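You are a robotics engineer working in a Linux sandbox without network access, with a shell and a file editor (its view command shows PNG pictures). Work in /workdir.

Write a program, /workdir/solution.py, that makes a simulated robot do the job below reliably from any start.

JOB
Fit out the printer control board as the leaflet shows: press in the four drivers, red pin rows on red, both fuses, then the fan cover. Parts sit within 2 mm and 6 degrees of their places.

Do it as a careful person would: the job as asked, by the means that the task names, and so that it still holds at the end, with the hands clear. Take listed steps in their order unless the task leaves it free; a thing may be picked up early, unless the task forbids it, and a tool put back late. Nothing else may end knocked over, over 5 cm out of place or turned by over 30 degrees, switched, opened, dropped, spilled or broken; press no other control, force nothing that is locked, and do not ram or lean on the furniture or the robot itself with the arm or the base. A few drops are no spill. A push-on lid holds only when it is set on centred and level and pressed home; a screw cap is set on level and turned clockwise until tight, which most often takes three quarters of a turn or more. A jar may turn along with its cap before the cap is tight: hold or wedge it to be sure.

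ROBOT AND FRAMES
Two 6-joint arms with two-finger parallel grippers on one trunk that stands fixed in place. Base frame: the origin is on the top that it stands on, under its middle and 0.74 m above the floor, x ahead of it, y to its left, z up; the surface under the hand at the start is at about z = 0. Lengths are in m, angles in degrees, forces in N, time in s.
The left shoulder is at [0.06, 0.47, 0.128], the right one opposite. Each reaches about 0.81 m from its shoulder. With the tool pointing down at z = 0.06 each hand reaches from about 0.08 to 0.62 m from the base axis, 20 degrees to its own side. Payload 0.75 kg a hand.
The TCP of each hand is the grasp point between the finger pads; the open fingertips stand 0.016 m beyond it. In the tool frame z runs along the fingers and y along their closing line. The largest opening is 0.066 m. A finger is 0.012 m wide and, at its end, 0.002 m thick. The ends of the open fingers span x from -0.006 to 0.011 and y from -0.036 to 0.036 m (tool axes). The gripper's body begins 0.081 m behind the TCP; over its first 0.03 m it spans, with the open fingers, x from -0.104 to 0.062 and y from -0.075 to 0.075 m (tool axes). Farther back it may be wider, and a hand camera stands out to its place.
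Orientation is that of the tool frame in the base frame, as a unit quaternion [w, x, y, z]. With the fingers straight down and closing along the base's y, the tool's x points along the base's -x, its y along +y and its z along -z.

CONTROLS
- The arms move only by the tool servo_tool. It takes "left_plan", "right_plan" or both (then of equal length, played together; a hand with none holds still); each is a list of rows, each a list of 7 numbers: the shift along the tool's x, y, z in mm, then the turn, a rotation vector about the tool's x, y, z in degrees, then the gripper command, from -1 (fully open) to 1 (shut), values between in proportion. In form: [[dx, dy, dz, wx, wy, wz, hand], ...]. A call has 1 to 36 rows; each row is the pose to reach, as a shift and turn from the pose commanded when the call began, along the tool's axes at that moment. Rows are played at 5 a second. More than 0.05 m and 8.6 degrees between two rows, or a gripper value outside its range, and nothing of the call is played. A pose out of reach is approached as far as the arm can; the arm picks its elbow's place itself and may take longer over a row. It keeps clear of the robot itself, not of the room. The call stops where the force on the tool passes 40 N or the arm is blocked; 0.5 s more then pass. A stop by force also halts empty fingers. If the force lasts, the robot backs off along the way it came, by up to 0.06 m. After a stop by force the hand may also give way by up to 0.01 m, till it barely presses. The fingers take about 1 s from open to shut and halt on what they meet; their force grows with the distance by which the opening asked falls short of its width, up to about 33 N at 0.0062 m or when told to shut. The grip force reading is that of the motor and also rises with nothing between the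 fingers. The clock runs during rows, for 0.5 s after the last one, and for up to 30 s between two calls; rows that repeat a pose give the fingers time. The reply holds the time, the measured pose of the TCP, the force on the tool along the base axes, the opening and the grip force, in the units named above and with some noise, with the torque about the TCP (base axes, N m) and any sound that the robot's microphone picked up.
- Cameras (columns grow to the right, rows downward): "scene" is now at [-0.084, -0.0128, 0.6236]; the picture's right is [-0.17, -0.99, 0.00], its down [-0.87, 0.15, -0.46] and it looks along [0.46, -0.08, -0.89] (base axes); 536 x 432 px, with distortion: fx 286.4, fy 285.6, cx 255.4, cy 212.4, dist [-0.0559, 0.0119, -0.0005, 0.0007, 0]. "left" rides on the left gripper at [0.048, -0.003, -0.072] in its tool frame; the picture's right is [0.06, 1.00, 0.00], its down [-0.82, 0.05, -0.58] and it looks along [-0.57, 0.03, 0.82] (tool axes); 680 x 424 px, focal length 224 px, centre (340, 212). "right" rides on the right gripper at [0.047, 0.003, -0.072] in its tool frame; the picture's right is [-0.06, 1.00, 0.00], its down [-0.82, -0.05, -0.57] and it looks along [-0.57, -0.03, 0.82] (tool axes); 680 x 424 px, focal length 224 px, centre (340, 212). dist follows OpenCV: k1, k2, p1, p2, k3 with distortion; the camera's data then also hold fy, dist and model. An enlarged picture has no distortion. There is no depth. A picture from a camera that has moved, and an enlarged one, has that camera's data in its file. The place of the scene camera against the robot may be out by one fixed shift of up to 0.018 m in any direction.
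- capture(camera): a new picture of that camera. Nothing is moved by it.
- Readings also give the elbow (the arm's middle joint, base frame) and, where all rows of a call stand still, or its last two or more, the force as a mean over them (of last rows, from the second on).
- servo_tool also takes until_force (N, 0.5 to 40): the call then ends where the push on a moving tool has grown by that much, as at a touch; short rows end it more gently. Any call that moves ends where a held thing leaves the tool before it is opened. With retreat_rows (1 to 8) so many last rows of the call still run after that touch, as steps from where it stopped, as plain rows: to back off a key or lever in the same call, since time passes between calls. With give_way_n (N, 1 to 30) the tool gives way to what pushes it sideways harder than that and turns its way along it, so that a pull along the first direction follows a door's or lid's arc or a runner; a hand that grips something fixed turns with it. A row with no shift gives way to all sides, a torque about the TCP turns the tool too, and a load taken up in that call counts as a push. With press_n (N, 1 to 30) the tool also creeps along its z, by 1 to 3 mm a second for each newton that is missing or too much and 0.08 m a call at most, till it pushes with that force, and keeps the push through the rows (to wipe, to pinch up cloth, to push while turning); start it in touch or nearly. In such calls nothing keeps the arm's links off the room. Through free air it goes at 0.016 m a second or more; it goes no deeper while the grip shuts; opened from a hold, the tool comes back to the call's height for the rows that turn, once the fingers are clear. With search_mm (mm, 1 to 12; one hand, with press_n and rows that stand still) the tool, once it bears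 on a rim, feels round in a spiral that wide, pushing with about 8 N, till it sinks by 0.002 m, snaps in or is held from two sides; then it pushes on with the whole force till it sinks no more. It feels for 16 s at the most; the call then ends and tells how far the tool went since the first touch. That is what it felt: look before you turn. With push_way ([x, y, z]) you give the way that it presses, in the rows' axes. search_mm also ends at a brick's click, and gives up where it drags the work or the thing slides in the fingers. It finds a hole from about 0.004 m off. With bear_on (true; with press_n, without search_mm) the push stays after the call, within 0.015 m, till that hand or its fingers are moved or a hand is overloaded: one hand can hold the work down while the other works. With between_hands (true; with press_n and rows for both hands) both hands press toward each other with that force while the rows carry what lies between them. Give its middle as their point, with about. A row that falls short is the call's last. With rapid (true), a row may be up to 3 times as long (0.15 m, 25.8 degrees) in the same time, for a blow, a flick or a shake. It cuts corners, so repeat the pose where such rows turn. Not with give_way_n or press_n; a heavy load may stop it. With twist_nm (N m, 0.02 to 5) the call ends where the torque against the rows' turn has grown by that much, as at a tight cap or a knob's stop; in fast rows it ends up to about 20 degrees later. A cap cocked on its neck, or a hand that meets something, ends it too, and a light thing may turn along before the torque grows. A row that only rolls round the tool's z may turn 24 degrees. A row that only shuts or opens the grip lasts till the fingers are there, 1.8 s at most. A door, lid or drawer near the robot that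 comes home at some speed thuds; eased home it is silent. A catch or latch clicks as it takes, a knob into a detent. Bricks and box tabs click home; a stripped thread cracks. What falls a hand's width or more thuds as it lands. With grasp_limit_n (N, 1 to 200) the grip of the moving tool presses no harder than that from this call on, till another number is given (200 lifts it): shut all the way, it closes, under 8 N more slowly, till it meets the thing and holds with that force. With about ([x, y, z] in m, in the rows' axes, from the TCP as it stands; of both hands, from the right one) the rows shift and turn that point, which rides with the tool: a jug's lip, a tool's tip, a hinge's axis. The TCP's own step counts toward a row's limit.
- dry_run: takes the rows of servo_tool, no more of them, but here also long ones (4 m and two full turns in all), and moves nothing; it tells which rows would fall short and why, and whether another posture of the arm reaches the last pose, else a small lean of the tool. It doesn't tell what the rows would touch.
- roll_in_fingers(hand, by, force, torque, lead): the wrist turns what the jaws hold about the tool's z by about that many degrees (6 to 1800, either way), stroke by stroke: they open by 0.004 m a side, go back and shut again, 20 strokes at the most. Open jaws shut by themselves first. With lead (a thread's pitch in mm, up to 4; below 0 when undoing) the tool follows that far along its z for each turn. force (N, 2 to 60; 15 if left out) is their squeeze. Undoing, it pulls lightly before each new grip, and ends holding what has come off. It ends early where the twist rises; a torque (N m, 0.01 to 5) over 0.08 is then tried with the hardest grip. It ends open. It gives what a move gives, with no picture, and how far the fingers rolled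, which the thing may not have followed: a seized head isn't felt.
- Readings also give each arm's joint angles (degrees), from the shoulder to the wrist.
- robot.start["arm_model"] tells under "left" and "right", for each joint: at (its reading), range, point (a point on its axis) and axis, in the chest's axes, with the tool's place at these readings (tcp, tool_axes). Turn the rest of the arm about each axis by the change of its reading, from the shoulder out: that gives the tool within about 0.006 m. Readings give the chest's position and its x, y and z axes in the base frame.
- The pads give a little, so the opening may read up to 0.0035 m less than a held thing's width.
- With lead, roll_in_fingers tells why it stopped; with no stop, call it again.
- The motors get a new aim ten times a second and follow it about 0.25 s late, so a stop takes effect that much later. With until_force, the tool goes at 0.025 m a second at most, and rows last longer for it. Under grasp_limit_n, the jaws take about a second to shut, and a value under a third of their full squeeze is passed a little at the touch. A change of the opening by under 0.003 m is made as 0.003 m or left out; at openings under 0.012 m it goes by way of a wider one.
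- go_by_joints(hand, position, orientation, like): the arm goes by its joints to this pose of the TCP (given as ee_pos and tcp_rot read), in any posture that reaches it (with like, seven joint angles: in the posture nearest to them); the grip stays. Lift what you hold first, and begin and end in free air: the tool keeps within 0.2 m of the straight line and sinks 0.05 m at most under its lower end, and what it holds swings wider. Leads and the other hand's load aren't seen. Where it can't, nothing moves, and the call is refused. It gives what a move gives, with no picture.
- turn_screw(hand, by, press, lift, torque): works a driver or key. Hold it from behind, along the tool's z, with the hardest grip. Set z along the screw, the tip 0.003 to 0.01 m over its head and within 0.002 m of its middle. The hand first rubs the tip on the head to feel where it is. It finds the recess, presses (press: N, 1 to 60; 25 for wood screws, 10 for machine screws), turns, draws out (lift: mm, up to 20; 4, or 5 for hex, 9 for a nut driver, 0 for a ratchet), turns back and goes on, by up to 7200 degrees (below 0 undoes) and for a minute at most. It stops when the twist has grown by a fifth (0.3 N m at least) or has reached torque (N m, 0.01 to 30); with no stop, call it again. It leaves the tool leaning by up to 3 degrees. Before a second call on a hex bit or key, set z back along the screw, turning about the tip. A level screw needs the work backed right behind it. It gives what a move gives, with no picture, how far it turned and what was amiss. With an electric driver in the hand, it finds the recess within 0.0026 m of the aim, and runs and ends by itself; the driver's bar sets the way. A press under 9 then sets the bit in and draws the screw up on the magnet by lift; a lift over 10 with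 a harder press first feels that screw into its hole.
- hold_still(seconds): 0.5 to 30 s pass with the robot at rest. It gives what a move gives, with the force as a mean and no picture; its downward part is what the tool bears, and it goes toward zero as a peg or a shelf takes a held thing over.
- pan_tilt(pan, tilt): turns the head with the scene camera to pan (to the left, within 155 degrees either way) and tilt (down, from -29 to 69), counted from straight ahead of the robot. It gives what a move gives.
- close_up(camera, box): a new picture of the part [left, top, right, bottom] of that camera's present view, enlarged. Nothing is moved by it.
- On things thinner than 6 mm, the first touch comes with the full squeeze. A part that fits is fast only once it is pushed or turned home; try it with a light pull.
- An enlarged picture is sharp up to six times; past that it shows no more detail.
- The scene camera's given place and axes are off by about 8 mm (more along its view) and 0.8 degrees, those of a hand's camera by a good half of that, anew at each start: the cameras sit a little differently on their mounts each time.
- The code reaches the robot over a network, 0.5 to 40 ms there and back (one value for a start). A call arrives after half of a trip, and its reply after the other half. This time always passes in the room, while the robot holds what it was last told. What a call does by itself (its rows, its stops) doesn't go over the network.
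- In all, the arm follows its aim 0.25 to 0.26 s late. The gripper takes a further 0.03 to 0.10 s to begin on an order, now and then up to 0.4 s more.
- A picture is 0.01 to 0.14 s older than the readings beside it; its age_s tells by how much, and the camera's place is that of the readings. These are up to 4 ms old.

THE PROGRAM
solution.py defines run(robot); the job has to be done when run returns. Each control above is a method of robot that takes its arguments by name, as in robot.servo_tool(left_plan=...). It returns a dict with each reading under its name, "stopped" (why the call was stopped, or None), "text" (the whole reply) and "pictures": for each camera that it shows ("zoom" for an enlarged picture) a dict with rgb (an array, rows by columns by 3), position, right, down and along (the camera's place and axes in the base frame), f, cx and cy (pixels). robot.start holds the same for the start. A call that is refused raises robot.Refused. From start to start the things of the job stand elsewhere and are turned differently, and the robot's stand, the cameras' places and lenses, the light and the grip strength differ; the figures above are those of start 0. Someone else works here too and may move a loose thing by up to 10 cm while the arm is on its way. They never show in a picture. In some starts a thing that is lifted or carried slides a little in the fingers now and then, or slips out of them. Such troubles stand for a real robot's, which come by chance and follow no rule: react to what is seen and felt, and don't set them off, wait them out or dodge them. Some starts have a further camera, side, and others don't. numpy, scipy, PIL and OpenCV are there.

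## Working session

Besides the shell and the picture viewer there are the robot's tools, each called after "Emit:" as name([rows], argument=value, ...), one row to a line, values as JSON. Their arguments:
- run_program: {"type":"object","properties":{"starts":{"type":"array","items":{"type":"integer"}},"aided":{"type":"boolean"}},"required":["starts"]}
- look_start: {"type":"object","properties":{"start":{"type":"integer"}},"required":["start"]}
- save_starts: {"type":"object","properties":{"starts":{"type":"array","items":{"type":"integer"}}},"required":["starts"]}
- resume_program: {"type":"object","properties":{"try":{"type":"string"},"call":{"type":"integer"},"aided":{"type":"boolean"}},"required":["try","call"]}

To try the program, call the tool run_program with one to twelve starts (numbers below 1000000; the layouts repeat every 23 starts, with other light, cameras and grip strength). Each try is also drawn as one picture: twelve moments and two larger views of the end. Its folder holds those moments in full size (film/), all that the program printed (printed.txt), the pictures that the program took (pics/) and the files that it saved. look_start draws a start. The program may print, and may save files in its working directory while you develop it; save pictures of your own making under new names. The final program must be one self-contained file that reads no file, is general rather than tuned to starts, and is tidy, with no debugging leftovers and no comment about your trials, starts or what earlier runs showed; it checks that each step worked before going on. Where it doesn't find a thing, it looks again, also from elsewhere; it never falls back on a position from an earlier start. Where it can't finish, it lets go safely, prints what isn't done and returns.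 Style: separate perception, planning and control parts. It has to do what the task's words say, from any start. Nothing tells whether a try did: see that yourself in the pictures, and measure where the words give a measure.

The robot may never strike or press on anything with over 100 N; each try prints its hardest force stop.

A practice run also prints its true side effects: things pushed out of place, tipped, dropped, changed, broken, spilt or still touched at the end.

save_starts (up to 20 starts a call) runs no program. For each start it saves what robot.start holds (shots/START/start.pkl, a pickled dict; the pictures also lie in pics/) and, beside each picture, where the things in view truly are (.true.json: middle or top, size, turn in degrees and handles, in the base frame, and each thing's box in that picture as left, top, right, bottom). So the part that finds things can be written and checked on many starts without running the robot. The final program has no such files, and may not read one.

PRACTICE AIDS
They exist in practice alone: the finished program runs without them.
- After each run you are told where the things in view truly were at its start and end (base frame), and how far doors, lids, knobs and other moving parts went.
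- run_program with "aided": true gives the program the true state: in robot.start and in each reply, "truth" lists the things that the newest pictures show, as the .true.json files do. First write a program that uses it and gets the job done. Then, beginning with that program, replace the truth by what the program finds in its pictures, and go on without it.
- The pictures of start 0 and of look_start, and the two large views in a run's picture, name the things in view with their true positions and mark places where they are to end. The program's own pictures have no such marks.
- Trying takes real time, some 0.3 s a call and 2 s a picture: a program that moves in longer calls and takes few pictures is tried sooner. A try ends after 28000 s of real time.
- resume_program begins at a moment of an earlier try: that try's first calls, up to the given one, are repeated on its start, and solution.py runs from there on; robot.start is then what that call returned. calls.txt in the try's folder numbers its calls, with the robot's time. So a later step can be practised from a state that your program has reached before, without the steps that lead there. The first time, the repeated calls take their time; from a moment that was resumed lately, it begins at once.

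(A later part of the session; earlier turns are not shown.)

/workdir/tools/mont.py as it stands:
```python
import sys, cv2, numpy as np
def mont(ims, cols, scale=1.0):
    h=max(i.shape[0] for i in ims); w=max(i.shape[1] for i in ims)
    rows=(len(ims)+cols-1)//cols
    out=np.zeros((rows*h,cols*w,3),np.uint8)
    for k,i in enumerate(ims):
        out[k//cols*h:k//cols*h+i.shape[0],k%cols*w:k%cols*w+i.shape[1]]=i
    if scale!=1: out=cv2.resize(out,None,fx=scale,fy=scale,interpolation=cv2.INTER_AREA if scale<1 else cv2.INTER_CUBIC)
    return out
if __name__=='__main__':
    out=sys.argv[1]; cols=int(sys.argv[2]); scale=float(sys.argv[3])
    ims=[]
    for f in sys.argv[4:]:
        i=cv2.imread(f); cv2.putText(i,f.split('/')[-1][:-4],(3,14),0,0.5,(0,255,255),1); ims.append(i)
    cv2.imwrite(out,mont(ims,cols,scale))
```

```bash
cd /workdir; cat src/e_scene.py; cat exp/common.py exp/full.py exp/drop2.py
```

```text
# ======================================================================================
# Perception: the parts and what else stands on the table
# ======================================================================================

UPRIGHT = belief(2, 6)      # how far off a part may be that has been put into its seat
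EVERY_WAY = [turn(Z, 137.5 * i) @ [math.sqrt(1 - z * z), 0, z] for i, z in enumerate(np.linspace(-0.98, 0.98, 60))]


DEBUG = []
@dataclass(eq=False)
class Thing:
    model: Model
    place: np.ndarray
    snapped: bool = False     # whether it was heard to go home

    @property
    def middle(self):
        return apply(self.place, self.model.shape.middle)

    @property
    def corners(self):
        return apply(self.place, self.model.shape.corners)


def stands_in(thing, seat):
    """Whether a thing stands in a seat, the right way round, though maybe not yet home."""
    model, place = thing.model, inverse(seat) @ thing.place
    heading = abs(place[0, 0]) if model.symmetric else place[0, 0]
    return (np.linalg.norm(place[:2, 3]) < 2 * MM and place[2, 3] < model.lead_in
            and heading > math.cos(math.radians(14)) and angle_between(place[:3, 2], Z) < 14)


def patches(view, mask, joined):
    """For each patch of a mask: its spot on the table, its area (mm^2), its pixels and a window around it."""
    labels, _ = ndimage.label(cv2.dilate(mask.astype(np.uint8), np.ones((joined, joined))))
    for index, window in enumerate(ndimage.find_objects(labels), 1):
        window = tuple(slice(max(part.start - 10, 0), part.stop + 10) for part in window)
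        own = (labels[window] == index) & mask[window]
        spot = view.on_plane((np.argwhere(own).mean(0) + [window[0].start, window[1].start])[::-1], 7 * MM)
        if -0.05 < spot[0] < 0.58 and abs(spot[1]) < 0.56:
            yield spot * [1, 1, 0], own.sum() * (apply(inverse(view.camera), spot)[2] / view.picture.f / MM) ** 2, own, window


def candidate_spots(view, explained):
    """Patches that the explained blocks do not account for: (spot, whether it may be the cover, table around it)."""
    red, blue, green, purple, table = map(view.picture.likeness, ("red", "blue", "green", "purple", "table"))
    open_view = ~view.outline(np.vstack([explained, view.fingers]), 3)
    spots = []
    for spot, area, own, window in patches(view, (red + blue + green + purple > 0.5) & open_view, 7):
        if area > 14 and (area < 900 or red[window][own].mean() > 0.6):
            spots.append((spot, area >= 900, table[window][~own].mean()))
    for spot, area, own, window in patches(view, (table < 0.5) & open_view, 3):
        if 60 < area < 900 and all(np.linalg.norm(spot - other[0]) > 12 * MM for other in spots):
            spots.append((spot, False, table[window][~own].mean()))
    return sorted(spots, key=lambda entry: not entry[1])


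def settled(model, place, camera):
    """The pose made exact by the knowledge that a part lies on the table, or at least not in it."""
    middle, rotation, rest = apply(place, model.shape.middle), place[:3, :3], model.nearest_rest(place)
    ray = middle - camera[:3, 3]
    low = apply(place, model.shape.corners)[:, 2].min()
    if angle_between(rest[2], place[2, :3]) < 6 and low < 0.8 * MM - 0.006 * ray[2]:
        rotation = rest
    elif low > 0:
        return place
    height = -((model.shape.corners - model.shape.middle) @ rotation[2]).min()
    middle = middle + ray * np.clip((height - middle[2]) / ray[2], -0.04, 0.02)
    return pose(rotation, [*middle[:2], height] - rotation @ model.shape.middle)


def match_part(view, picture, model, places, leeway, prior=belief(20, 15), thorough=False):
    """Fits a part near the best of some poses; if thorough, also tilted from the best fits.

    Returns the area (mm^2) that matches its colours, the support of its edges and its pose in the base frame.
    """
    cell, reaches = (2 * MM, (8, 6, 4, 3, 2, 1.5, 1, 0.6)) if model.large else (0.8 * MM, (2.5, 2, 1.5, 1, 1, 0.6, 0.4))
    unseen = view.accounted(picture)
    ranked = scan(model.shape, [inverse(view.camera) @ place for place in places], picture, cell, leeway, unseen)
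    starts = [view.camera @ place for score, place in ranked[:5 + len(places) // 12] if score > 0.6 * ranked[0][0] > 0]

    def match(start):
        place = view.fit(model.shape, start, [picture], reaches, prior).place
        area = max([score for score, _ in scan(model.shape, [place], picture, cell / 2, cell / 4, unseen)], default=0.0)
        support, count = edge_support(model.shape, place, picture, view.hidden)
        return max(area, 10) * support ** 3 * count ** 0.5, area, support, view.camera @ place

    matches = [(0.0, 0.0, 0.0, None)] + [match(start) for start in starts + places[:len(places) < 10]]
    for _, _, _, place in sorted(matches[1:], key=lambda entry: -entry[0])[:3 * thorough]:
        middle = apply(place, model.shape.middle)
        matches += [match(pose(turn(axis, 16), middle) @ shifted(place, -middle)) for axis in (X, -X, Y, -Y)]
    return max(matches, key=lambda entry: entry[0])[1:]


def identify(view, spot, models, any_pose=False):
    """The part, of one of these models, that lies near a spot; or None."""
    large = models[0].large
    picture = view.enlarge(spot + Z * models[0].shape.radius / 3, 140 * MM if large else 28 * MM)
    pixel = (np.linalg.norm(view.camera[:3, 3] - spot) / picture.f / MM) ** 2
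    found = []
    for model in models:
        if picture.likeness(model.colour)[~view.accounted(picture)].sum() * pixel < 30:
            continue
        rests = model.rests
        if any_pose:
            rests = rests + [align(up, Z) for up in EVERY_WAY if up[0] > -0.1 or not model.symmetric]
        places = [model.resting(rest, yaw, spot) for rest in rests for yaw in range(0, 360, 10 if large else 15)]
        area, support, place = match_part(view, picture, model, places, 70 * MM if large else 16 * MM,
                                          thorough=any_pose)
        if DEBUG: DEBUG.append(f'{model.name[:2]}{model.name.split()[1][0]} {area:.0f} {support:.2f}')
        if area > (1200 if large else 50) and support > 0.5:
            if -16 * MM < apply(place, model.shape.corners)[:, 2].min() < (60 if any_pose else 6) * MM:
                found.append((area * support, Thing(model, settled(model, place, view.camera))))
    return max(found, key=lambda entry: entry[0])[1] if found else None


def track(view, model, guess, leeway, prior):
    """The pose of a part that is expected near a guess; or None."""
    middle = apply(guess, model.shape.middle)
    picture = view.enlarge(apply(guess, model.shape.corners), leeway)
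    places = [pose(turn(Z, angle), middle) @ shifted(guess, -middle) for angle in (0, -10, 10, -20, 20)]
    _, support, place = match_part(view, picture, model, places, leeway, prior)
    return place if support > 0.52 else None


def close_fit(view, picture, shape, guess):
    """The pose of a part that lies between the open fingers, near a guess; or None."""
    lying = belief((1.0, 1.0, 0.7), (0.7, 0.7, 3.0), view.camera[:3, :3].T)
    steps, local = np.linspace(-4, 4, 33) * MM, inverse(view.camera) @ guess
    shifts = np.array(list(itertools.product(steps, steps, [0])))
    aligned = view.camera @ shifted(local, shifts[edge_supports(shape, local, picture, view.hidden, shifts)[0].argmax()])
    fine, wide = (0.8, 0.5, 0.4), (4, 3, 2, 1.5, 1, 0.6, 0.4)
    places = [view.fit(shape, start, [picture], reaches, lying).place
              for start, reaches in ((guess, fine), (guess, wide), (aligned, fine))]
    supports = [edge_support(shape, place, picture, view.hidden)[0] for place in places]
    place = view.camera @ places[np.argmax(supports)]
    keep(view, shape, places[np.argmax(supports)], picture, 'take', guess)
    note('take', max(supports), np.array(supports), (apply(place, shape.middle) - apply(guess, shape.middle)) * 1000, np.degrees(rotvec(place @ inverse(guess))))
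    return place if max(supports) > 0.45 else None


class Imprint:
    """The edges that a part showed as it was taken, laid on its shape. They tell how it has slid in the fingers."""

    def __init__(self, view, picture, thing):
        shape = self.shape = thing.model.shape
        self.random = np.random.default_rng(0)
        place, ways = inverse(view.camera) @ thing.place, picture.edges()
        clear = (np.linalg.norm(ways, axis=2) > 0.6) & view.outline(thing.corners, 3, picture)
        pixels = self.random.permutation(np.argwhere(clear & ~view.outline(view.fingers, 3, picture)))[:1500, ::-1]
        depths = np.min([shape.cast(place, picture.rays(pixels + step))[0]
                         for step in ((0, 0), (3, 0), (-3, 0), (0, 3), (0, -3))], axis=0)
        pixels, depths = pixels[np.isfinite(depths)], depths[np.isfinite(depths)]
        self.points = apply(inverse(place), picture.rays(pixels) * depths[:, None])
        self.ways = ways[pixels[:, 1], pixels[:, 0]]

    def locate(self, view, held):
        """The part's pose in the tool frame, last known as held, and the share of the edges that are found there."""
        picture = view.enlarge(apply(view.tool @ held, self.shape.corners), 7 * MM)
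        lens, points = inverse(view.eye.mount), apply(held, self.points) - TIP
        shown = np.flatnonzero(~view.hidden(apply(lens, points + TIP)))[:600]
        if len(shown) < 40:
            return held, 0.0
        points, ways = points[shown], self.ways[shown]
        usual = np.array([0.4 * MM, 0.3 * MM, 0.4 * MM, 0.004, 0.015, 0.01])
        sliding = usual * [10, 1, 10, 1, 7, 1]

        def agreement(motions, field):
            moved = points @ Rotation.from_rotvec(-motions[:, 3:]).as_matrix() + motions[:, None, :3] + TIP
            return np.sum(sample(field, picture.project(apply(lens, moved))) * ways, 2).sum(1) / np.sum(ways ** 2)

        def worth(motions, field):
            still, slid = (0.5 * np.sum((motions / spread) ** 2, 1) for spread in (usual, sliding))
            return 100 * agreement(motions, field) - np.minimum(still, 5 + slid)

        coarse, fine = picture.edges(4.0), picture.edges()
        wide = self.random.normal(0, sliding, (6000, 6)) * [1, 0, 1, 0, 1, 0]
        results = []
        for start in [np.zeros(6), *wide[np.argsort(-worth(wide, coarse))[:4]]]:
            motions = start + self.random.normal(0, usual, (300, 6))
            for _ in range(8):
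                best = motions[np.argsort(-worth(motions, fine))[:30]]
                motions = self.random.multivariate_normal(best[:10].mean(0), 1.5 * np.cov(best.T), 300)
            results.append(best.mean(0))
        motion = results[worth(np.array(results), fine).argmax()]
        return pose(rot(motion[3:]), TIP + motion[:3]) @ shifted(held, -TIP), float(agreement(motion[None], fine)[0])


class Relief:
    """How high things stand over the table, on a millimetre grid."""

    ORIGIN = np.array([-0.25, -0.75])
    SIZE = (1000, 1400)
    LEVELS = np.array([0, 3, 6, 9, 12, 16, 20, 26, 33, 41, 50, 60]) * MM
    SLOPE = 1.45      # what is taller than the top level is taken to rise like a leaflet on its stand,
    BACK = 0.46       # and beyond this x to go on rising to the back of the bench

    def __init__(self, heights):
        self.heights = heights
        self.fine = cv2.dilate(heights, cv2.getStructuringElement(cv2.MORPH_ELLIPSE, (5, 5)))
        self.coarse = cv2.dilate(heights, cv2.getStructuringElement(cv2.MORPH_ELLIPSE, (23, 23)))

    @classmethod
    def carve(cls, views, known):
        """Heights of all that is neither table nor known blocks: space is free where a view sees through it."""
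        free = np.zeros((len(cls.LEVELS),) + cls.SIZE, bool)
        for view in views:
            picture, world = view.picture, inverse(view.camera)
            through = (picture.likeness("table") > 0.5) & (picture.likeness("dark") < 0.9) | view.outline(known, 2)
            through &= ~view.outline(view.fingers, 2)
            through = cv2.morphologyEx(through.astype(np.uint8), cv2.MORPH_OPEN, np.ones((3, 3)))
            lens = np.array([[picture.f, 0, picture.centre[0]], [0, picture.f, picture.centre[1]], [0, 0, 1]])
            for seen, level in zip(free, cls.LEVELS):
                plane = np.column_stack([world[:3, 1] * MM, world[:3, 0] * MM, apply(world, [*cls.ORIGIN, level])])
                depth = np.add.outer(plane[2, 1] * np.arange(cls.SIZE[0]), plane[2, 0] * np.arange(cls.SIZE[1]) + plane[2, 2])
                seen |= (depth > 0.03) & (cv2.warpPerspective(through, lens @ plane, cls.SIZE[::-1],
                                                              flags=cv2.WARP_INVERSE_MAP | cv2.INTER_NEAREST) > 0)
        free[-1] = True
        covered = cv2.morphologyEx((~free[0]).astype(np.uint8), cv2.MORPH_OPEN, np.ones((4, 4)))
        heights = cls.LEVELS[free.argmax(0)] * covered
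        tall, run = heights == cls.LEVELS[-1], cv2.distanceTransform(covered, cv2.DIST_L2, 3)
        back = slice(int((cls.BACK - cls.ORIGIN[0]) / MM), None)
        tall[back] = np.maximum.accumulate(ndimage.binary_opening(tall[back], np.ones((9, 9))))
        run[back] = np.maximum(run[back], np.cumsum(tall[back], axis=0))
        return np.where(tall, np.clip(cls.SLOPE * run * MM, cls.LEVELS[-1], 0.28), heights).astype(np.float32)

    @classmethod
    def raised(cls, heights, blocks):
        """A relief of these heights with blocks (corners in the base frame) added."""
        layer = np.zeros_like(heights)
        for corners in sorted(np.reshape(blocks, (-1, 8, 3)), key=lambda corners: corners[:, 2].max()):
            fill_outline(layer, (corners[:, :2] - cls.ORIGIN)[:, ::-1] / MM, float(corners[:, 2].max()))
        return cls(np.maximum(heights, layer))

    @classmethod
    def under(cls, points, layer):
        cells = np.clip(np.round((points[..., :2] - cls.ORIGIN) / MM).astype(int), 0, np.array(cls.SIZE) - 1)
        return layer[cells[..., 0], cells[..., 1]]


class Scene:
    """The board, the parts that are loose or seated, and the heights of everything else."""

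    def __init__(self, board, pillars):
        self.board, self.pillars = board, pillars
        self.loose, self.seated = [], []
        self.doubtful = []
        self.clutter = np.zeros(Relief.SIZE, np.float32)

    def blocks(self, without=()):
        things = [thing.corners for thing in self.loose + self.seated if thing not in without]
        return np.vstack([apply(self.board, BOARD.corners), self.pillars] + things)

    def relief(self, without=()):
        return Relief.raised(self.clutter, self.blocks(without))

    def bench_edge(self, side):
        """How far to one side the bench was seen to reach; a wall may stand beyond."""
        spots = np.stack(np.meshgrid(np.arange(0.25, 0.45, 0.01), side * np.arange(0.45, 0.64, 0.005)), axis=-1)
        bare = (Relief.under(spots, self.clutter) == 0).mean(1) > 0.4
        return 0.45 + 0.005 * int(np.cumprod(bare).sum())

    def of(self, model):
        return [thing for thing in self.loose if thing.model is model]

    def over_board(self, point, margin):
        return bool(np.all(np.abs(apply(inverse(self.board), point)[:2]) < BOARD.corners[:, :2].max(0) + margin))

    def screened(self, view):
        """A view that knows of the board and of what is seated on it."""
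        for shape, place in [(BOARD, self.board)] + [(thing.model.shape, thing.place) for thing in self.seated]:
            view = view.past(shape, place)
        return view

    def doubts(self, large):
        """The doubtful spots of the table that no known part accounts for, the most promising first."""
        groups = []
        for spot, _, table in (entry for entry in self.doubtful if entry[1] == large):
            near = [group for group in groups if np.linalg.norm(group[0] - spot) < (50 if large else 14) * MM]
            if near:
                near[0][1] += table
            elif all(np.linalg.norm(thing.corners - spot, axis=1).min() > 10 * MM for thing in self.loose):
                groups.append([spot, table])
        return [spot for spot, _ in sorted(groups, key=lambda group: -group[1])
                if spot[0] < Relief.BACK or Relief.under(spot, self.clutter) <= Relief.LEVELS[-1] + MM]

    def board_spots(self, large):
        """Spots that cover the board, at the heights where a fallen part comes to rest."""
        grid = [(0, 0, 22)] if large else itertools.product((-45, -15, 15, 45), (-75, -45, -15, 15, 45, 75), [12])
        return list(apply(self.board, np.array(list(grid)) * MM))

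    def open_steps(self):
        """The steps that are not yet done: label, model and seat."""
        steps = [(label, model, self.board @ seat) for label, model, seat in STEPS]
        return [step for step in steps if not any(stands_in(thing, step[2]) for thing in self.seated)]

    def in_own_seat(self, thing):
        return any(model is thing.model and stands_in(thing, seat) for _, model, seat in self.open_steps())

    def distrust(self, point):
        """Counts the seated parts near a point as loose again, so that they are checked and pressed anew."""
        for thing in [thing for thing in self.seated if np.linalg.norm(thing.middle - point) < 32 * MM]:
            self.seated.remove(thing)
            self.loose.append(thing)

    def missing(self):
        models = [model for _, model, _ in STEPS]
        for thing in self.loose + self.seated:
            models.remove(thing.model)
        return list(dict.fromkeys(models))

    def examine(self, view, spot, large, any_pose=False):
        """Takes in the missing part that lies near a spot, if one does."""
        models = [model for model in self.missing() if model.large == large]
        thing = identify(self.screened(view), spot, models, any_pose) if models else None
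        if thing is None or any(np.linalg.norm(thing.middle - other.middle) < 8 * MM
                                for other in self.loose + self.seated if other.model.large == large):
            return False
        self.loose.append(thing)
        return True

    def examine_seats(self, view, large):
        """Takes in the missing parts of a size that stand in their seats."""
        for _, model, seat in self.open_steps():
            if model.large == large and model in self.missing() and not any(stands_in(t, seat) for t in self.loose):
                place = track(self.screened(view), model, shifted(seat, Z * 1.5 * MM), 4 * MM, UPRIGHT)
                if place is not None and stands_in(Thing(model, place), seat):
                    self.loose.append(Thing(model, place))

    def take_in(self, view):
        """Identifies the things that a view shows well and that lie free; the rest is noted as doubtful."""
        for spot, large, table in candidate_spots(view, self.blocks()):
            if any(np.linalg.norm(thing.corners - spot, axis=1).min() < 8 * MM for thing in self.loose):
                continue
            around = spot + (70 * MM if large else 12 * MM) * np.array([X, Y, -X, -Y, 0 * Z])
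            near = np.linalg.norm((spot - view.camera[:3, 3])[:2]) < 0.25
            if not (near and table > 0.3 and view.pixels(around)[1].all() and self.examine(view, spot, large)):
                self.doubtful.append((spot, large, table))


import pickle, time
np.set_printoptions(precision=2,suppress=True,linewidth=200)
down=pointing_down
def draw(shape,place,pic,im=None,col=(0,255,0),hidden=None):
    if im is None: im=np.clip(pic.rgb[:,:,::-1]*170,0,255).astype(np.uint8).copy()
    e=visible_edges(shape,place,pic,hidden)
    if len(e.index):
        _,px,n=edge_lines(shape,place,pic,e.index)
        for p,nn in zip(px,n):
            t=np.array([nn[1],-nn[0]])*2
            cv2.line(im,tuple(((p-t)*16).astype(int)),tuple(((p+t)*16).astype(int)),col,1,cv2.LINE_AA,4)
    return im
def label(im,text):
    cv2.putText(im,text,(3,18),0,0.55,(0,255,255),2); return im
def show_relief(scene,name):
    h=scene.relief().heights[200:850,250:1150][::-1,::-1]
    im=cv2.applyColorMap(np.clip(h*4000,0,255).astype(np.uint8),cv2.COLORMAP_TURBO); im[h==0]=0
    for t in scene.loose:
        u=1149-(t.middle[1]+0.75)*1000; v=849-(t.middle[0]+0.25)*1000
        cv2.putText(im,t.model.name[:2]+t.model.name.split()[1][0].upper(),(int(u)+12,int(v)),0,0.5,(255,255,255),1)
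    cv2.imwrite(name,im)
def tell(t): return f"{t.model.name[:2]}{t.model.name.split()[1][0].upper()}({t.middle[0]*1000:.0f},{t.middle[1]*1000:.0f},{t.middle[2]*1000:.1f};{math.degrees(math.atan2(t.place[1,0],t.place[0,0])):.0f},{angle_between(t.place[:3,2],Z):.0f})"
def tellm(m):
    if m is None: return 'no plan'
    g=m.grasp(); tl=lambda T: round(math.copysign(angle_between(T[:3,2],-Z),-T[2,0]))
    return f"{m.arm.side} grip{m.thing.model.grips.index(m.grasps.grip)} tilt {tl(m.thing.place@g)}->{tl(m.end@g)} to {'SEAT' if m.seating else tell(Thing(m.thing.model,m.end))} cost {m.cost:.2f}"
LOG=[]
def _hook(name):
    real=globals()[name]
    def wrapped(view,*a,**k):
        shots=[]; enl=view.enlarge
        def keep(*x): shots.append(enl(*x)); return shots[-1]
        view.enlarge=keep
        try: r=real(view,*a,**k)
        finally: del view.enlarge
        p=shots[0]; plain=lambda v: v.name if isinstance(v,Model) else [plain(x) for x in v] if isinstance(v,list) else v
        LOG.append(dict(name=name,t=view.eye.arm.reply['t'],args=[plain(x) for x in a],kw=k,camera=view.camera,mount=view.eye.mount,opening=view.eye.arm.opening,white=view.eye.white,
            jpg=cv2.imencode('.png',np.round(p.rgb*view.eye.white).astype(np.uint8))[1],f=p.f,centre=p.centre,held=[(([m.name for _,m,_ in STEPS if m.shape is s]+['board'])[0],T) for s,T in view.screens[1:]],
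            result=(r.model.name,r.place) if isinstance(r,Thing) else (view.camera@r.place if isinstance(r,Fit) else r)))
        return r
    globals()[name]=wrapped
def hooks():
    for n in ('identify','track','sight_board'): _hook(n)
def dump(): pickle.dump(LOG,open('log.pkl','wb'))
def note(*a): print(*[round(x,3) if isinstance(x,float) else x for x in a],file=open('notes.txt','a'))
def snap(j,arm,name,at=None,border=0.02):
    v=j.eyes[arm].look(); p=v.enlarge(at if at is not None else apply(v.tool,TIP),border)
    cv2.imwrite(name+'.png',label(np.clip(p.rgb[:,:,::-1]*170,0,255).astype(np.uint8).copy(),name))
def save_scene(j,name='scene.pkl'):
    sc=j.scene
    pickle.dump(dict(board=sc.board,pillars=sc.pillars,clutter=sc.clutter.astype(np.float16),loose=[(t.model.name,t.place) for t in sc.loose],seated=[(t.model.name,t.place) for t in sc.seated],
        t=j.working.reply['t'],arms=[(a.side,a.offsets,a.elbow_room) for a in j.arms],start={k:v for k,v in j.robot.start.items() if k!='pictures'}),open(name,'wb'))
def keep(view,shape,place,pic,name,guess=None):
    t=view.eye.arm.reply['t']; p=pic
    if guess is not None:
        LOG.append(dict(name='take',t=t,args=[[m.name for _,m,_ in STEPS if m.shape is shape][0],guess],kw={},camera=view.camera,mount=view.eye.mount,opening=view.eye.arm.opening,white=view.eye.white,
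            jpg=cv2.imencode('.png',np.round(p.rgb*view.eye.white).astype(np.uint8))[1],f=p.f,centre=p.centre,held=[(([m.name for _,m,_ in STEPS if m.shape is s]+['board'])[0],T) for s,T in view.screens[1:]],result=view.camera@place))
    cv2.imwrite(f'{name}{t:04.0f}.jpg',label(draw(shape,place,pic,hidden=view.hidden),f'{name} {t:.0f}'))
_run=run
MOVES=[]
_servo=Arm.servo
def _logged(self,rows):
    r=_servo(self,rows); MOVES.append((self.reply['t'],self.side,len(rows),self.q.copy(),None if self.aim is None else self.aim.copy(),self.force.copy(),self.opening,self.tool[:3,3].copy(),self.reply.get('heard'),r)); return r
Arm.servo=_logged
def run(robot):
    hooks()
    try: _run(robot)
    finally: dump(); pickle.dump(MOVES,open('moves.pkl','wb'))
_bring=Job.bring
DROPPED={}
TIMES={'white driver':2,'purple driver':1,'green driver':1,'red fuse':2,'blue fuse':2,'fan cover':2}
_rng=np.random.default_rng(int(time.time()*1000)%100000)
def _drop(self,move,place):
    name=move.thing.model.name
    if DROPPED.get(name,0)<TIMES[name] and place is move.end and (move.seating or _rng.random()<0.4):
        DROPPED[name]=DROPPED.get(name,0)+1
        arm=move.arm
        way=plan_way(arm,self.scene.relief(),shifted(place@inverse(move.held),Z*RISE),apply(move.held,move.thing.model.shape.corners))
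        qs=[arm.q]+way; dense=np.vstack([np.linspace(a,b,int(np.abs(b-a).max()/0.03)+2) for a,b in zip(qs,qs[1:])])
        k=_rng.integers(1,len(dense))
        arm.follow(list(dense[:k:4])+[dense[k]])
        self.last_site=place[:3,3]
        note('DROPPED',name,apply(arm.tool@move.held,move.thing.model.shape.middle)*1000)
        arm.grip(arm.WIDEST); arm.grip(0)
        raise Interrupted('test drop')
    return _bring(self,move,place)
Job.bring=_drop
```

```bash
cd /workdir; cat src/d_cameras.py; cat tools/ins.py | head -30; python3 tools/ins.py F 044 047 2>/dev/null | cut -c1-220 | head -50
```

```text
# ======================================================================================
# Perception: the hand cameras, the board, and calibration of the arms against it
# ======================================================================================

def camera_pose(data):
    axes = np.column_stack([data["right"], data["down"], data["along"]])
    return pose(Rotation.from_matrix(axes).as_matrix(), data["position"])


def table_white(rgb):
    """White as bright as the table, from a picture in which the table is the commonest bright colour."""
    colours = rgb[:260:3, ::3].reshape(-1, 3).astype(np.float32) + 1
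    colours = colours[colours.sum(1) > 0.5 * np.median(colours.sum(1))]
    tints = np.log(colours[:, ::2] / colours[:, 1:2])
    distances = np.linalg.norm(tints - np.log(TABLE_TINT[::2] / TABLE_TINT[1]), axis=1)
    chosen = distances < 0.3
    for _ in range(5):
        chosen = np.linalg.norm(tints - np.median(tints[chosen] if chosen.any() else tints, 0), axis=1) < 0.12
    return np.median(colours[chosen], 0) / TABLE_TINT


def fill_outline(canvas, pixels, value):
    corners = np.round(np.clip(pixels, -30000, 30000) * 8).astype(np.int32)
    cv2.fillConvexPoly(canvas, cv2.convexHull(corners), value, shift=3)


class Eye:
    """The camera on one hand. mount is its calibrated pose in the tool frame."""

    def __init__(self, robot, arm):
        self.robot, self.arm = robot, arm
        self.read_mount = inverse(arm.read_tool) @ camera_pose(robot.start["pictures"][arm.side])
        self.mount = self.read_mount
        self.white = None

    def look(self):
        data = self.robot.capture(camera=self.arm.side)["pictures"][self.arm.side]
        if self.white is None:
            self.white = table_white(data["rgb"])
        return View(self, data)

    def joints(self, data):
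        return self.arm.kinematics.solve(camera_pose(data) @ inverse(self.read_mount))[0]

    def aimed_at(self, point, distance, yaw, tilt):
        """The tool pose from which a point is seen at a distance, above the fingertips."""
        tool = pointing_down(point, yaw, tilt)
        return shifted(tool, -tool[:3, :3] @ (self.read_mount[:3, 3] + distance * unit([-0.2, 0, 1])))


class View:
    """A picture from one posture of an arm. While the arm stays there, parts of it can be enlarged."""

    def __init__(self, eye, data):
        self.eye, self.picture, self.q = eye, Picture(data, eye.white), eye.joints(data)
        self.screens = [(Shape(finger_blocks(eye.arm.opening, 0.5), 20), np.eye(4))]

    @property
    def tool(self):
        return self.eye.arm.kinematics.forward(self.q + self.eye.arm.offsets)

    @property
    def camera(self):
        return self.tool @ self.eye.mount

    def past(self, shape, place):
        """The same view, knowing that a shape at a pose of the base frame may stand in the way."""
        view = copy.copy(self)
        view.screens = self.screens + [(shape, inverse(self.tool) @ place)]
        return view

    def hidden(self, points):
        """Which of these points (camera frame) the fingers or other screens stand in front of."""
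        return np.any([shape.hides(inverse(self.eye.mount) @ place, points) for shape, place in self.screens], axis=0)

    def pixels(self, points):
        """Where points of the base frame lie in the picture, and which of them it shows."""
        local = apply(inverse(self.camera), np.reshape(points, (-1, 3)))
        pixels = self.picture.project(local)
        shown = self.picture.holds(pixels) & (local[:, 2] > 0.01)
        shown[shown] = ~self.hidden(local[shown])
        return pixels.reshape(np.shape(points)[:-1] + (2,)), shown.reshape(np.shape(points)[:-1])

    def on_plane(self, pixels, height):
        """The points of a level plane that are seen at these pixels."""
        rays = self.picture.rays(pixels) @ self.camera[:3, :3].T
        return self.camera[:3, 3] + rays * (height - self.camera[2, 3]) / np.minimum(rays[..., 2:], -1e-3)

    def enlarge(self, points, border=0.0):
        """A close-up that takes in these points of the base frame, with a border (m) around them."""
        local = apply(inverse(self.camera), np.reshape(points, (-1, 3)))
        pixels = np.clip(self.picture.project(local), 0, self.picture.size)
        extent = np.ptp(pixels, axis=0) + 2 * border * self.picture.f / max(local[:, 2].mean(), 0.03)
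        size = self.picture.size * np.clip(np.max(extent / self.picture.size), 1 / 6, 0.95)
        corner = np.clip((pixels.min(0) + pixels.max(0) - size) / 2, 0, self.picture.size - size)
        box = np.round(np.concatenate([corner, corner + size])).astype(int).tolist()
        data = self.eye.robot.close_up(camera=self.eye.arm.side, box=box)["pictures"]["zoom"]
        self.q = self.eye.joints(data)
        return Picture(data, self.eye.white)

    def outline(self, blocks, border, picture=None):
        """The pixels of a picture that blocks (corners in the base frame) cover, with a border."""
        picture = picture or self.picture
        mask = np.zeros(picture.rgb.shape[:2], np.uint8)
        for corners in apply(inverse(self.camera), np.reshape(blocks, (-1, 8, 3))):
            if corners[:, 2].min() > 0.005:
                fill_outline(mask, picture.project(corners), 1)
        return cv2.dilate(mask, np.ones((2 * border + 1,) * 2)) > 0

    def accounted(self, picture):
        """The pixels of a picture that show the fingers, or the screens' colours where these belong."""
        mask = self.outline(self.fingers, 0, picture)
        for shape, place in self.screens[1:]:
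            for colour in set(shape.materials) - {"dark", "metal"}:
                blocks = apply(self.tool @ place, shape.blocks[np.array(shape.materials) == colour])
                mask |= self.outline(blocks, 3, picture) & (picture.likeness(colour) > 0.5)
        return mask

    @property
    def fingers(self):
        return apply(self.tool, self.screens[0][0].corners)

    def fit(self, shape, place, pictures, reaches, prior=belief(20, 15)):
        """Fits a shape from a guessed pose in the base frame."""
        return fit_shape(shape, inverse(self.camera) @ place, pictures, reaches, self.hidden, prior)


def sight_fingers(view):
    """The tool's pose in the camera's frame, from the open fingers seen against the table."""
    opening = view.eye.arm.opening
    shape, guess = Shape(finger_blocks(opening), 1.0), inverse(view.eye.mount)
    fits = [fit_shape(shape, shifted(guess, np.array([x, y, 0]) * MM), [view.picture], (5, 4, 3, 2, 1.5, 1),
                      prior=belief(8, 1))
            for x in (-4, 0, 4) for y in (-4, 0, 4)]
    best = max(fits, key=lambda fit: fit.quality * fit.count)
    tips = [apply(view.camera @ best.place, [4 * MM, side * (opening / 2 + 6 * MM), 6 * MM]) for side in (-1, 1)]
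    pictures = [view.picture] + [view.enlarge(tip, 12 * MM) for tip in tips]
    return shape, fit_shape(shape, best.place, pictures, (1, 0.8, 0.5, 0.3), prior=belief(8, 1))


def sight_board(view, guess, leeway, yaws=(-4, 0, 4)):
    """The fit of the board within leeway (m) of a guessed pose, turned by any of these yaws; or None."""
    picture = view.enlarge(apply(guess, BOARD.corners), leeway)
    places = [inverse(view.camera) @ guess @ pose(turn(Z, yaw)) for yaw in yaws]
    ranked = scan(BOARD, places, picture, 2 * MM, leeway, view.outline(view.fingers, 0, picture))
    fits = [view.fit(BOARD, view.camera @ start, [picture], (8, 6, 4, 3, 2, 1.5, 1), belief(40, 8))
            for start in places + [place for _, place in ranked[:2]]]
    supports = [edge_support(BOARD, fit.place, picture, view.hidden)[0] * (fit.count > 120) for fit in fits]
    if max(supports) < 0.55:
        return None
    return view.fit(BOARD, view.camera @ fits[np.argmax(supports)].place, [picture], (1, 0.6, 0.5))


def search_board(view):
    """Looks for the board where a rectangle of its size covers the table. Returns its fit or None."""
    cell, yaws = 3 * MM, range(0, 180, 5)
    grid = np.stack(np.meshgrid(np.arange(0, 0.6, cell), np.arange(-0.4, 0.4, cell), [0.0], indexing="ij"), -1)[:, :, 0]
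    pixels, shown = view.pixels(grid + Z * 4 * MM)
    table = (sample(view.picture.likeness("table"), pixels) - 0.5) * shown
    window, scores = grid[:91, :91] - grid[45, 45], []
    for yaw in yaws:
        outside = (np.abs(window @ turn(Z, yaw)) - BOARD.corners.max(0))[..., :2].max(-1)
        inner, rim = outside < 0, np.abs(outside) < 15 * MM
        kernel = sum(weight * zone / zone.sum() for weight, zone in ((2, rim & ~inner), (-1, rim & inner), (-1, inner)))
        scores.append(cv2.filter2D(table, -1, kernel, borderType=cv2.BORDER_CONSTANT))
    score, turned = np.max(scores, axis=0), np.argmax(scores, axis=0)
    peaks = map(tuple, np.argwhere(score == ndimage.maximum_filter(score, 31)))
    for peak in sorted(peaks, key=lambda peak: -score[peak])[:3]:
        fit = sight_board(view, pose(turn(Z, yaws[turned[peak]]), grid[peak]), 12 * MM, (0, 180))
        if fit:
            return fit
    return None


class Calibration:
    """Finds the joints' offsets, the cameras' mounts and the board's pose that explain all sightings."""

    def __init__(self, eyes):
        self.eyes = eyes
        self.sightings = []
        self.board = None
        self.values = np.zeros(3 + 12 * len(eyes))

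    def add(self, eye, q, shape, fit):
        """A sighting of the board from joint angles q, or of the fingers if q is None."""
        floor = np.array([0.3 * MM] * 3 + [0.0015] * 3) * (1 if q is not None else 0.4)
        spread = np.linalg.inv(fit.information + np.eye(6)) + np.diag(floor ** 2)
        self.sightings.append((eye, q, shape.middle, fit.place, np.linalg.cholesky(np.linalg.inv(spread)).T))
        if q is not None and self.board is None:
            board = eye.arm.kinematics.forward(q) @ eye.mount @ fit.place
            self.values[:3] = board[0, 3], board[1, 3], math.atan2(board[1, 0], board[0, 0])
        self.misses(least_squares(self.misses, self.values, x_scale=0.01, loss="soft_l1", f_scale=2.0, max_nfev=12).x)

    def misses(self, values):
        """Adopts the values and tells how badly they fit."""
        self.values = values
        misses = []
        for eye, own in zip(self.eyes, values[3:].reshape(-1, 12)):
            eye.arm.offsets, eye.mount = own[:6], eye.read_mount @ pose(rot(own[6:9]), own[9:])
            misses.append(own / ([0.05] * 6 + [0.009] * 3 + [5 * MM] * 3))
        for eye, q, middle, place, weights in self.sightings:
            expected = inverse(eye.mount)
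            if q is not None:
                self.board = pose(rot(Z * values[2]), [values[0], values[1], 0])
                expected = expected @ inverse(eye.arm.kinematics.forward(q + eye.arm.offsets)) @ self.board
            misses.append(weights @ np.concatenate([apply(place, middle) - apply(expected, middle),
                                                    rotvec(place @ inverse(expected))]))
        return np.concatenate(misses)
import sys,glob,re
import numpy as np
kind=sys.argv[1]
for run in sys.argv[2:]:
  for d in sorted(glob.glob(f'/workdir/runs/{run}*')):
    try: L=open(d+'/notes.txt').read().splitlines()
    except: continue
    for i,l in enumerate(L):
        if 'to SEAT' in l and l[2]==kind:
            ins=[];take=''
            for m in L[i+1:]:
                if ' cost ' in m or m.startswith('DONE'): break
                v=[np.array(x.split(),float) for x in re.findall(r'\[([^\]]*)\]',m)] if m.startswith(('insert','take','stands')) else None
                if m.startswith('take'): take=f'take dz {v[0][2]:.1f}'
                if m.startswith('insert'): ins.append(f'({v[1][0]:.1f},{v[1][1]:.1f},{v[1][2]:.1f}>{v[-1][2]:.1f})')
                if m.startswith('stands'): ins.append(f'stands {v[0][2]:.1f}'); break
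            if ins: w=l.split(); print(d.split('/')[-1].replace('_start','/'),w[0][:2],w[1][0],w[4],take,' '.join(ins[:3]+ins[3:][-1:]))
044/37 re l -31->56 take dz 0.8 (-0.8,-0.4,3.7>3.7)
044/37 re r -35->52 take dz 0.8 (-0.2,0.3,7.6>3.3) stands 2.4
044/37 bl l -31->56 take dz 0.8 (0.1,1.0,6.3>6.0) (0.2,0.8,5.5>5.4) (2.0,0.3,5.0>3.5) stands 3.0
044/38 re r -43->44 take dz 0.8 (-0.5,0.1,7.8>3.7) stands 3.5
044/38 bl r -43->44 take dz 0.8 (-0.5,0.2,6.6>3.5) stands 3.6
044/42 re r -31->56 take dz 0.9 (0.8,-0.3,5.9>3.4) stands 2.2
044/42 bl r -43->44 take dz 0.8 (-0.4,0.4,6.0>3.5) stands 2.4
044/43 re r -31->56 take dz 0.8 (0.5,-0.3,5.6>4.1) stands 3.5
044/43 bl r -43->44 take dz 0.9 (-0.4,0.2,6.2>4.5) (-0.5,0.4,6.1>4.2) stands 2.6
044/44 re r -43->44 take dz 0.8 (0.7,-0.1,7.9>5.0) (-0.0,-0.2,6.6>5.0) (2.4,0.4,6.5>6.3) stands 3.4
044/44 bl r -31->56 take dz 0.8 (-0.2,0.1,7.8>3.9) stands 3.0
044/45 re r -44->48 take dz 0.8 (0.9,-0.2,5.4>4.1) stands 3.4
044/45 bl r -43->44 take dz 0.8 (-0.7,0.4,5.0>3.1) stands 2.7
047/46 re r -43->44 take dz 0.8 (0.2,-0.3,3.9>3.9) stands 3.4
047/46 bl r -43->44 take dz 0.6 (-0.8,0.2,8.5>5.5) (-0.4,0.3,4.5>4.4) stands 2.6
047/50 re l -35->52 take dz 0.7 (-0.0,-0.3,5.5>5.0) (-0.6,0.8,5.5>5.3) (1.5,-0.3,2.8>2.8)
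047/54 re r -43->44 take dz 0.8 (-0.3,-0.0,6.6>3.4) stands 0.8
047/54 bl r -35->52 take dz 0.9 (0.5,0.2,5.2>4.2) stands 2.5
```

```bash
cd /workdir; cat tools/lib.py | head -70; cat dev/plan1.py; ls runs | tail -15; ls runs/047_start58 | grep -v -E '^(take|seat)' | head -30
```

```text
import os,sys,glob,pickle
sys.path.insert(0,'/workdir/tools')
from mont import mont
for _f in sorted(glob.glob('/workdir/src/[a-y]_*.py')): exec(compile(open(_f).read(),_f,'exec'),globals())
exec(open('/workdir/exp/common.py').read(),globals())
import json
def load(path):
    d=json.load(open(path[:-4]+'.json')); d['rgb']=cv2.imread(path)[:,:,::-1]; return d
MODELS={m.name:m for _,m,_ in STEPS}
class FakeView(View):
    def __init__(s,e):
        s.e=e; s.picture=Picture(dict(rgb=cv2.imdecode(e['jpg'],1),f=e['f'],cx=e['centre'][0]+.5,cy=e['centre'][1]+.5),e['white'])
        s.eye=type('E',(),dict(mount=e['mount'])); s.screens=[(Shape(finger_blocks(e['opening'],0.5),20),np.eye(4))]
        for shp,T in e['held']: s.screens.append((([m.shape for m in MODELS.values() if m.name==shp or m.shape.blocks.shape==shp]+[BOARD])[0],T))
    camera=property(lambda s:s.e['camera']); tool=property(lambda s:s.e['camera']@inverse(s.e['mount']))
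    def enlarge(s,*a): return s.picture
def redo(e):
    un=lambda v: MODELS[v] if isinstance(v,str) else [un(x) for x in v] if isinstance(v,list) else v
    v=FakeView(e); return v,globals()[e['name']](v,*[un(a) for a in e['args']],**e['kw'])
def logs(run): return pickle.load(open(sorted(glob.glob(f'/workdir/runs/{run}*/log.pkl'),key=len)[0],'rb'))
def overlay(e,text=''):
    v=FakeView(e); r=e['result']; im=np.clip(v.picture.rgb[:,:,::-1]*170,0,255).astype(np.uint8).copy()
    if r is not None:
        sh,T=(MODELS[r[0]].shape,r[1]) if e['name']=='identify' else (BOARD,r) if e['name']=='sight_board' else (MODELS[e['args'][0]].shape,r)
        draw(sh,inverse(v.camera)@T,v.picture,im,hidden=v.hidden)
    return label(im,f"{text} {e['name'][:5]} t={e['t']:.0f}")
def load_scene(run):
    run,_,t=run.partition('@')
    d=pickle.load(open(sorted(glob.glob(f'/workdir/runs/{run}/scene*{t}*.pkl'))[-1],'rb'))
    robot=type('R',(),dict(start=d['start'])); arms=[]
    for side,off,room in d['arms']:
        a=Arm(robot,side); a.offsets=off; a.elbow_room=room; arms.append(a)
    sc=Scene(d['board'],robot_blocks([a.kinematics.shoulder for a in arms])); sc.clutter=d['clutter'].astype(np.float32); sc.loose=[Thing(MODELS[n],p) for n,p in d['loose']]
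    sc.seated=[Thing(MODELS[n],p) for n,p in d.get('seated',[])]
    return sc,arms
exec(open('/workdir/tools/lib.py').read())
sc,arms=load_scene(sys.argv[1])
for label_,model,seat in sc.open_steps():
    for n in range(5):
        t=time.time(); m=plan_step(sc,arms,model,seat)
        print(label_,m and tell(m.thing),tellm(m),round(time.time()-t,1))
        if m is None: break
        if m.grasps.grip.width==13: print('   ',m.grasp()[:3,3]*1000,m.grasps.covered(m.grasp()[:3,3],m.grasp()[:3,:3]))
        m.thing.place=m.end
        if not m.seating: m.thing.place=m.thing.model.resting(m.thing.model.nearest_rest(m.end),0,m.thing.middle*[1,1,0])
        if m.seating: sc.loose.remove(m.thing); sc.seated.append(m.thing); break
043_start16
043_start17
044_start37
044_start38
044_start42
044_start43
044_start44
044_start45
045_start37
046_start37
047_start46
047_start50
047_start54
047_start58
048_start50
calls.txt
film
film.png
log.pkl
moves.pkl
notes.txt
pics
printed.txt
scene0222.pkl
scene0349.pkl
scene1240.pkl
scene1454.pkl
scene1529.pkl
scene1846.pkl
scene2152.pkl
scene2495.pkl
scene2779.pkl
scene3103.pkl
solution.py
```

```bash
cd /workdir; cat > dev/where.py <<'E'
import glob,re,numpy as np
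first=[];later=[]
for d in sorted(glob.glob('runs/0[2-4]*')):
    try: L=open(d+'/notes.txt').read().splitlines()
    except: continue
    drop=any(l.startswith('DROPPED') for l in L)
    S=[l for l in L if l.startswith('survey')]
    if not S: continue
    P=[[(m[0],int(m[1]),int(m[2])) for m in re.findall(r'(\w\w\w)\((-?\d+),(-?\d+),',s)] for s in S]
    first+=P[0]
    if not drop:
        seen=list(P[0])
        for p in P[1:]:
            for n,x,y in p:
                if all(n!=m or np.hypot(x-a,y-b)>15 for m,a,b in seen): later.append((d[5:],n,x,y)); seen.append((n,x,y))
a=np.array([(x,y) for _,x,y in first]); print(len(a),a.min(0),a.max(0),np.percentile(a[:,0],[2,10,50,90,98]))
print(sorted(set((x,y) for _,x,y in first if x<170))[:40])
print([l for l in later if l[2]<170 or l[2]>430 or not -400<l[3]<280])
E
python3 dev/where.py
```

```text
308 [  65 -395] [475 251] [ 89.26 135.7  309.   436.3  458.  ]
[(65, -124), (69, -123), (70, -206), (79, -134), (81, -75), (88, -125), (97, -107), (98, -108), (106, -52), (107, -218), (107, -149), (110, -1), (116, -110), (116, -2), (117, -3), (118, -3), (120, -104), (123, -169), (123, -167), (124, -169), (124, 17), (128, 193), (129, -198), (130, -240), (130, -238), (131, 251), (135, -318), (136, -192), (136, -191), (137, -318), (137, -79), (137, 130), (138, -161), (138, 132), (139, -162), (141, -157), (141, -79), (148, -138), (149, -5), (157, -61)]
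[('033_start0', 'whD', 68, -165), ('033_start0', 'whD', 125, -150), ('034_start0', 'faC', 121, -151), ('035_start4', 'reF', 110, -41), ('036_start4', 'blF', 144, -50), ('044_start37', 'faC', 128, 193), ('044_start42', 'blF', 91, -166), ('044_start43', 'grD', 166, -21), ('044_start44', 'whD', 90, -186)]
```

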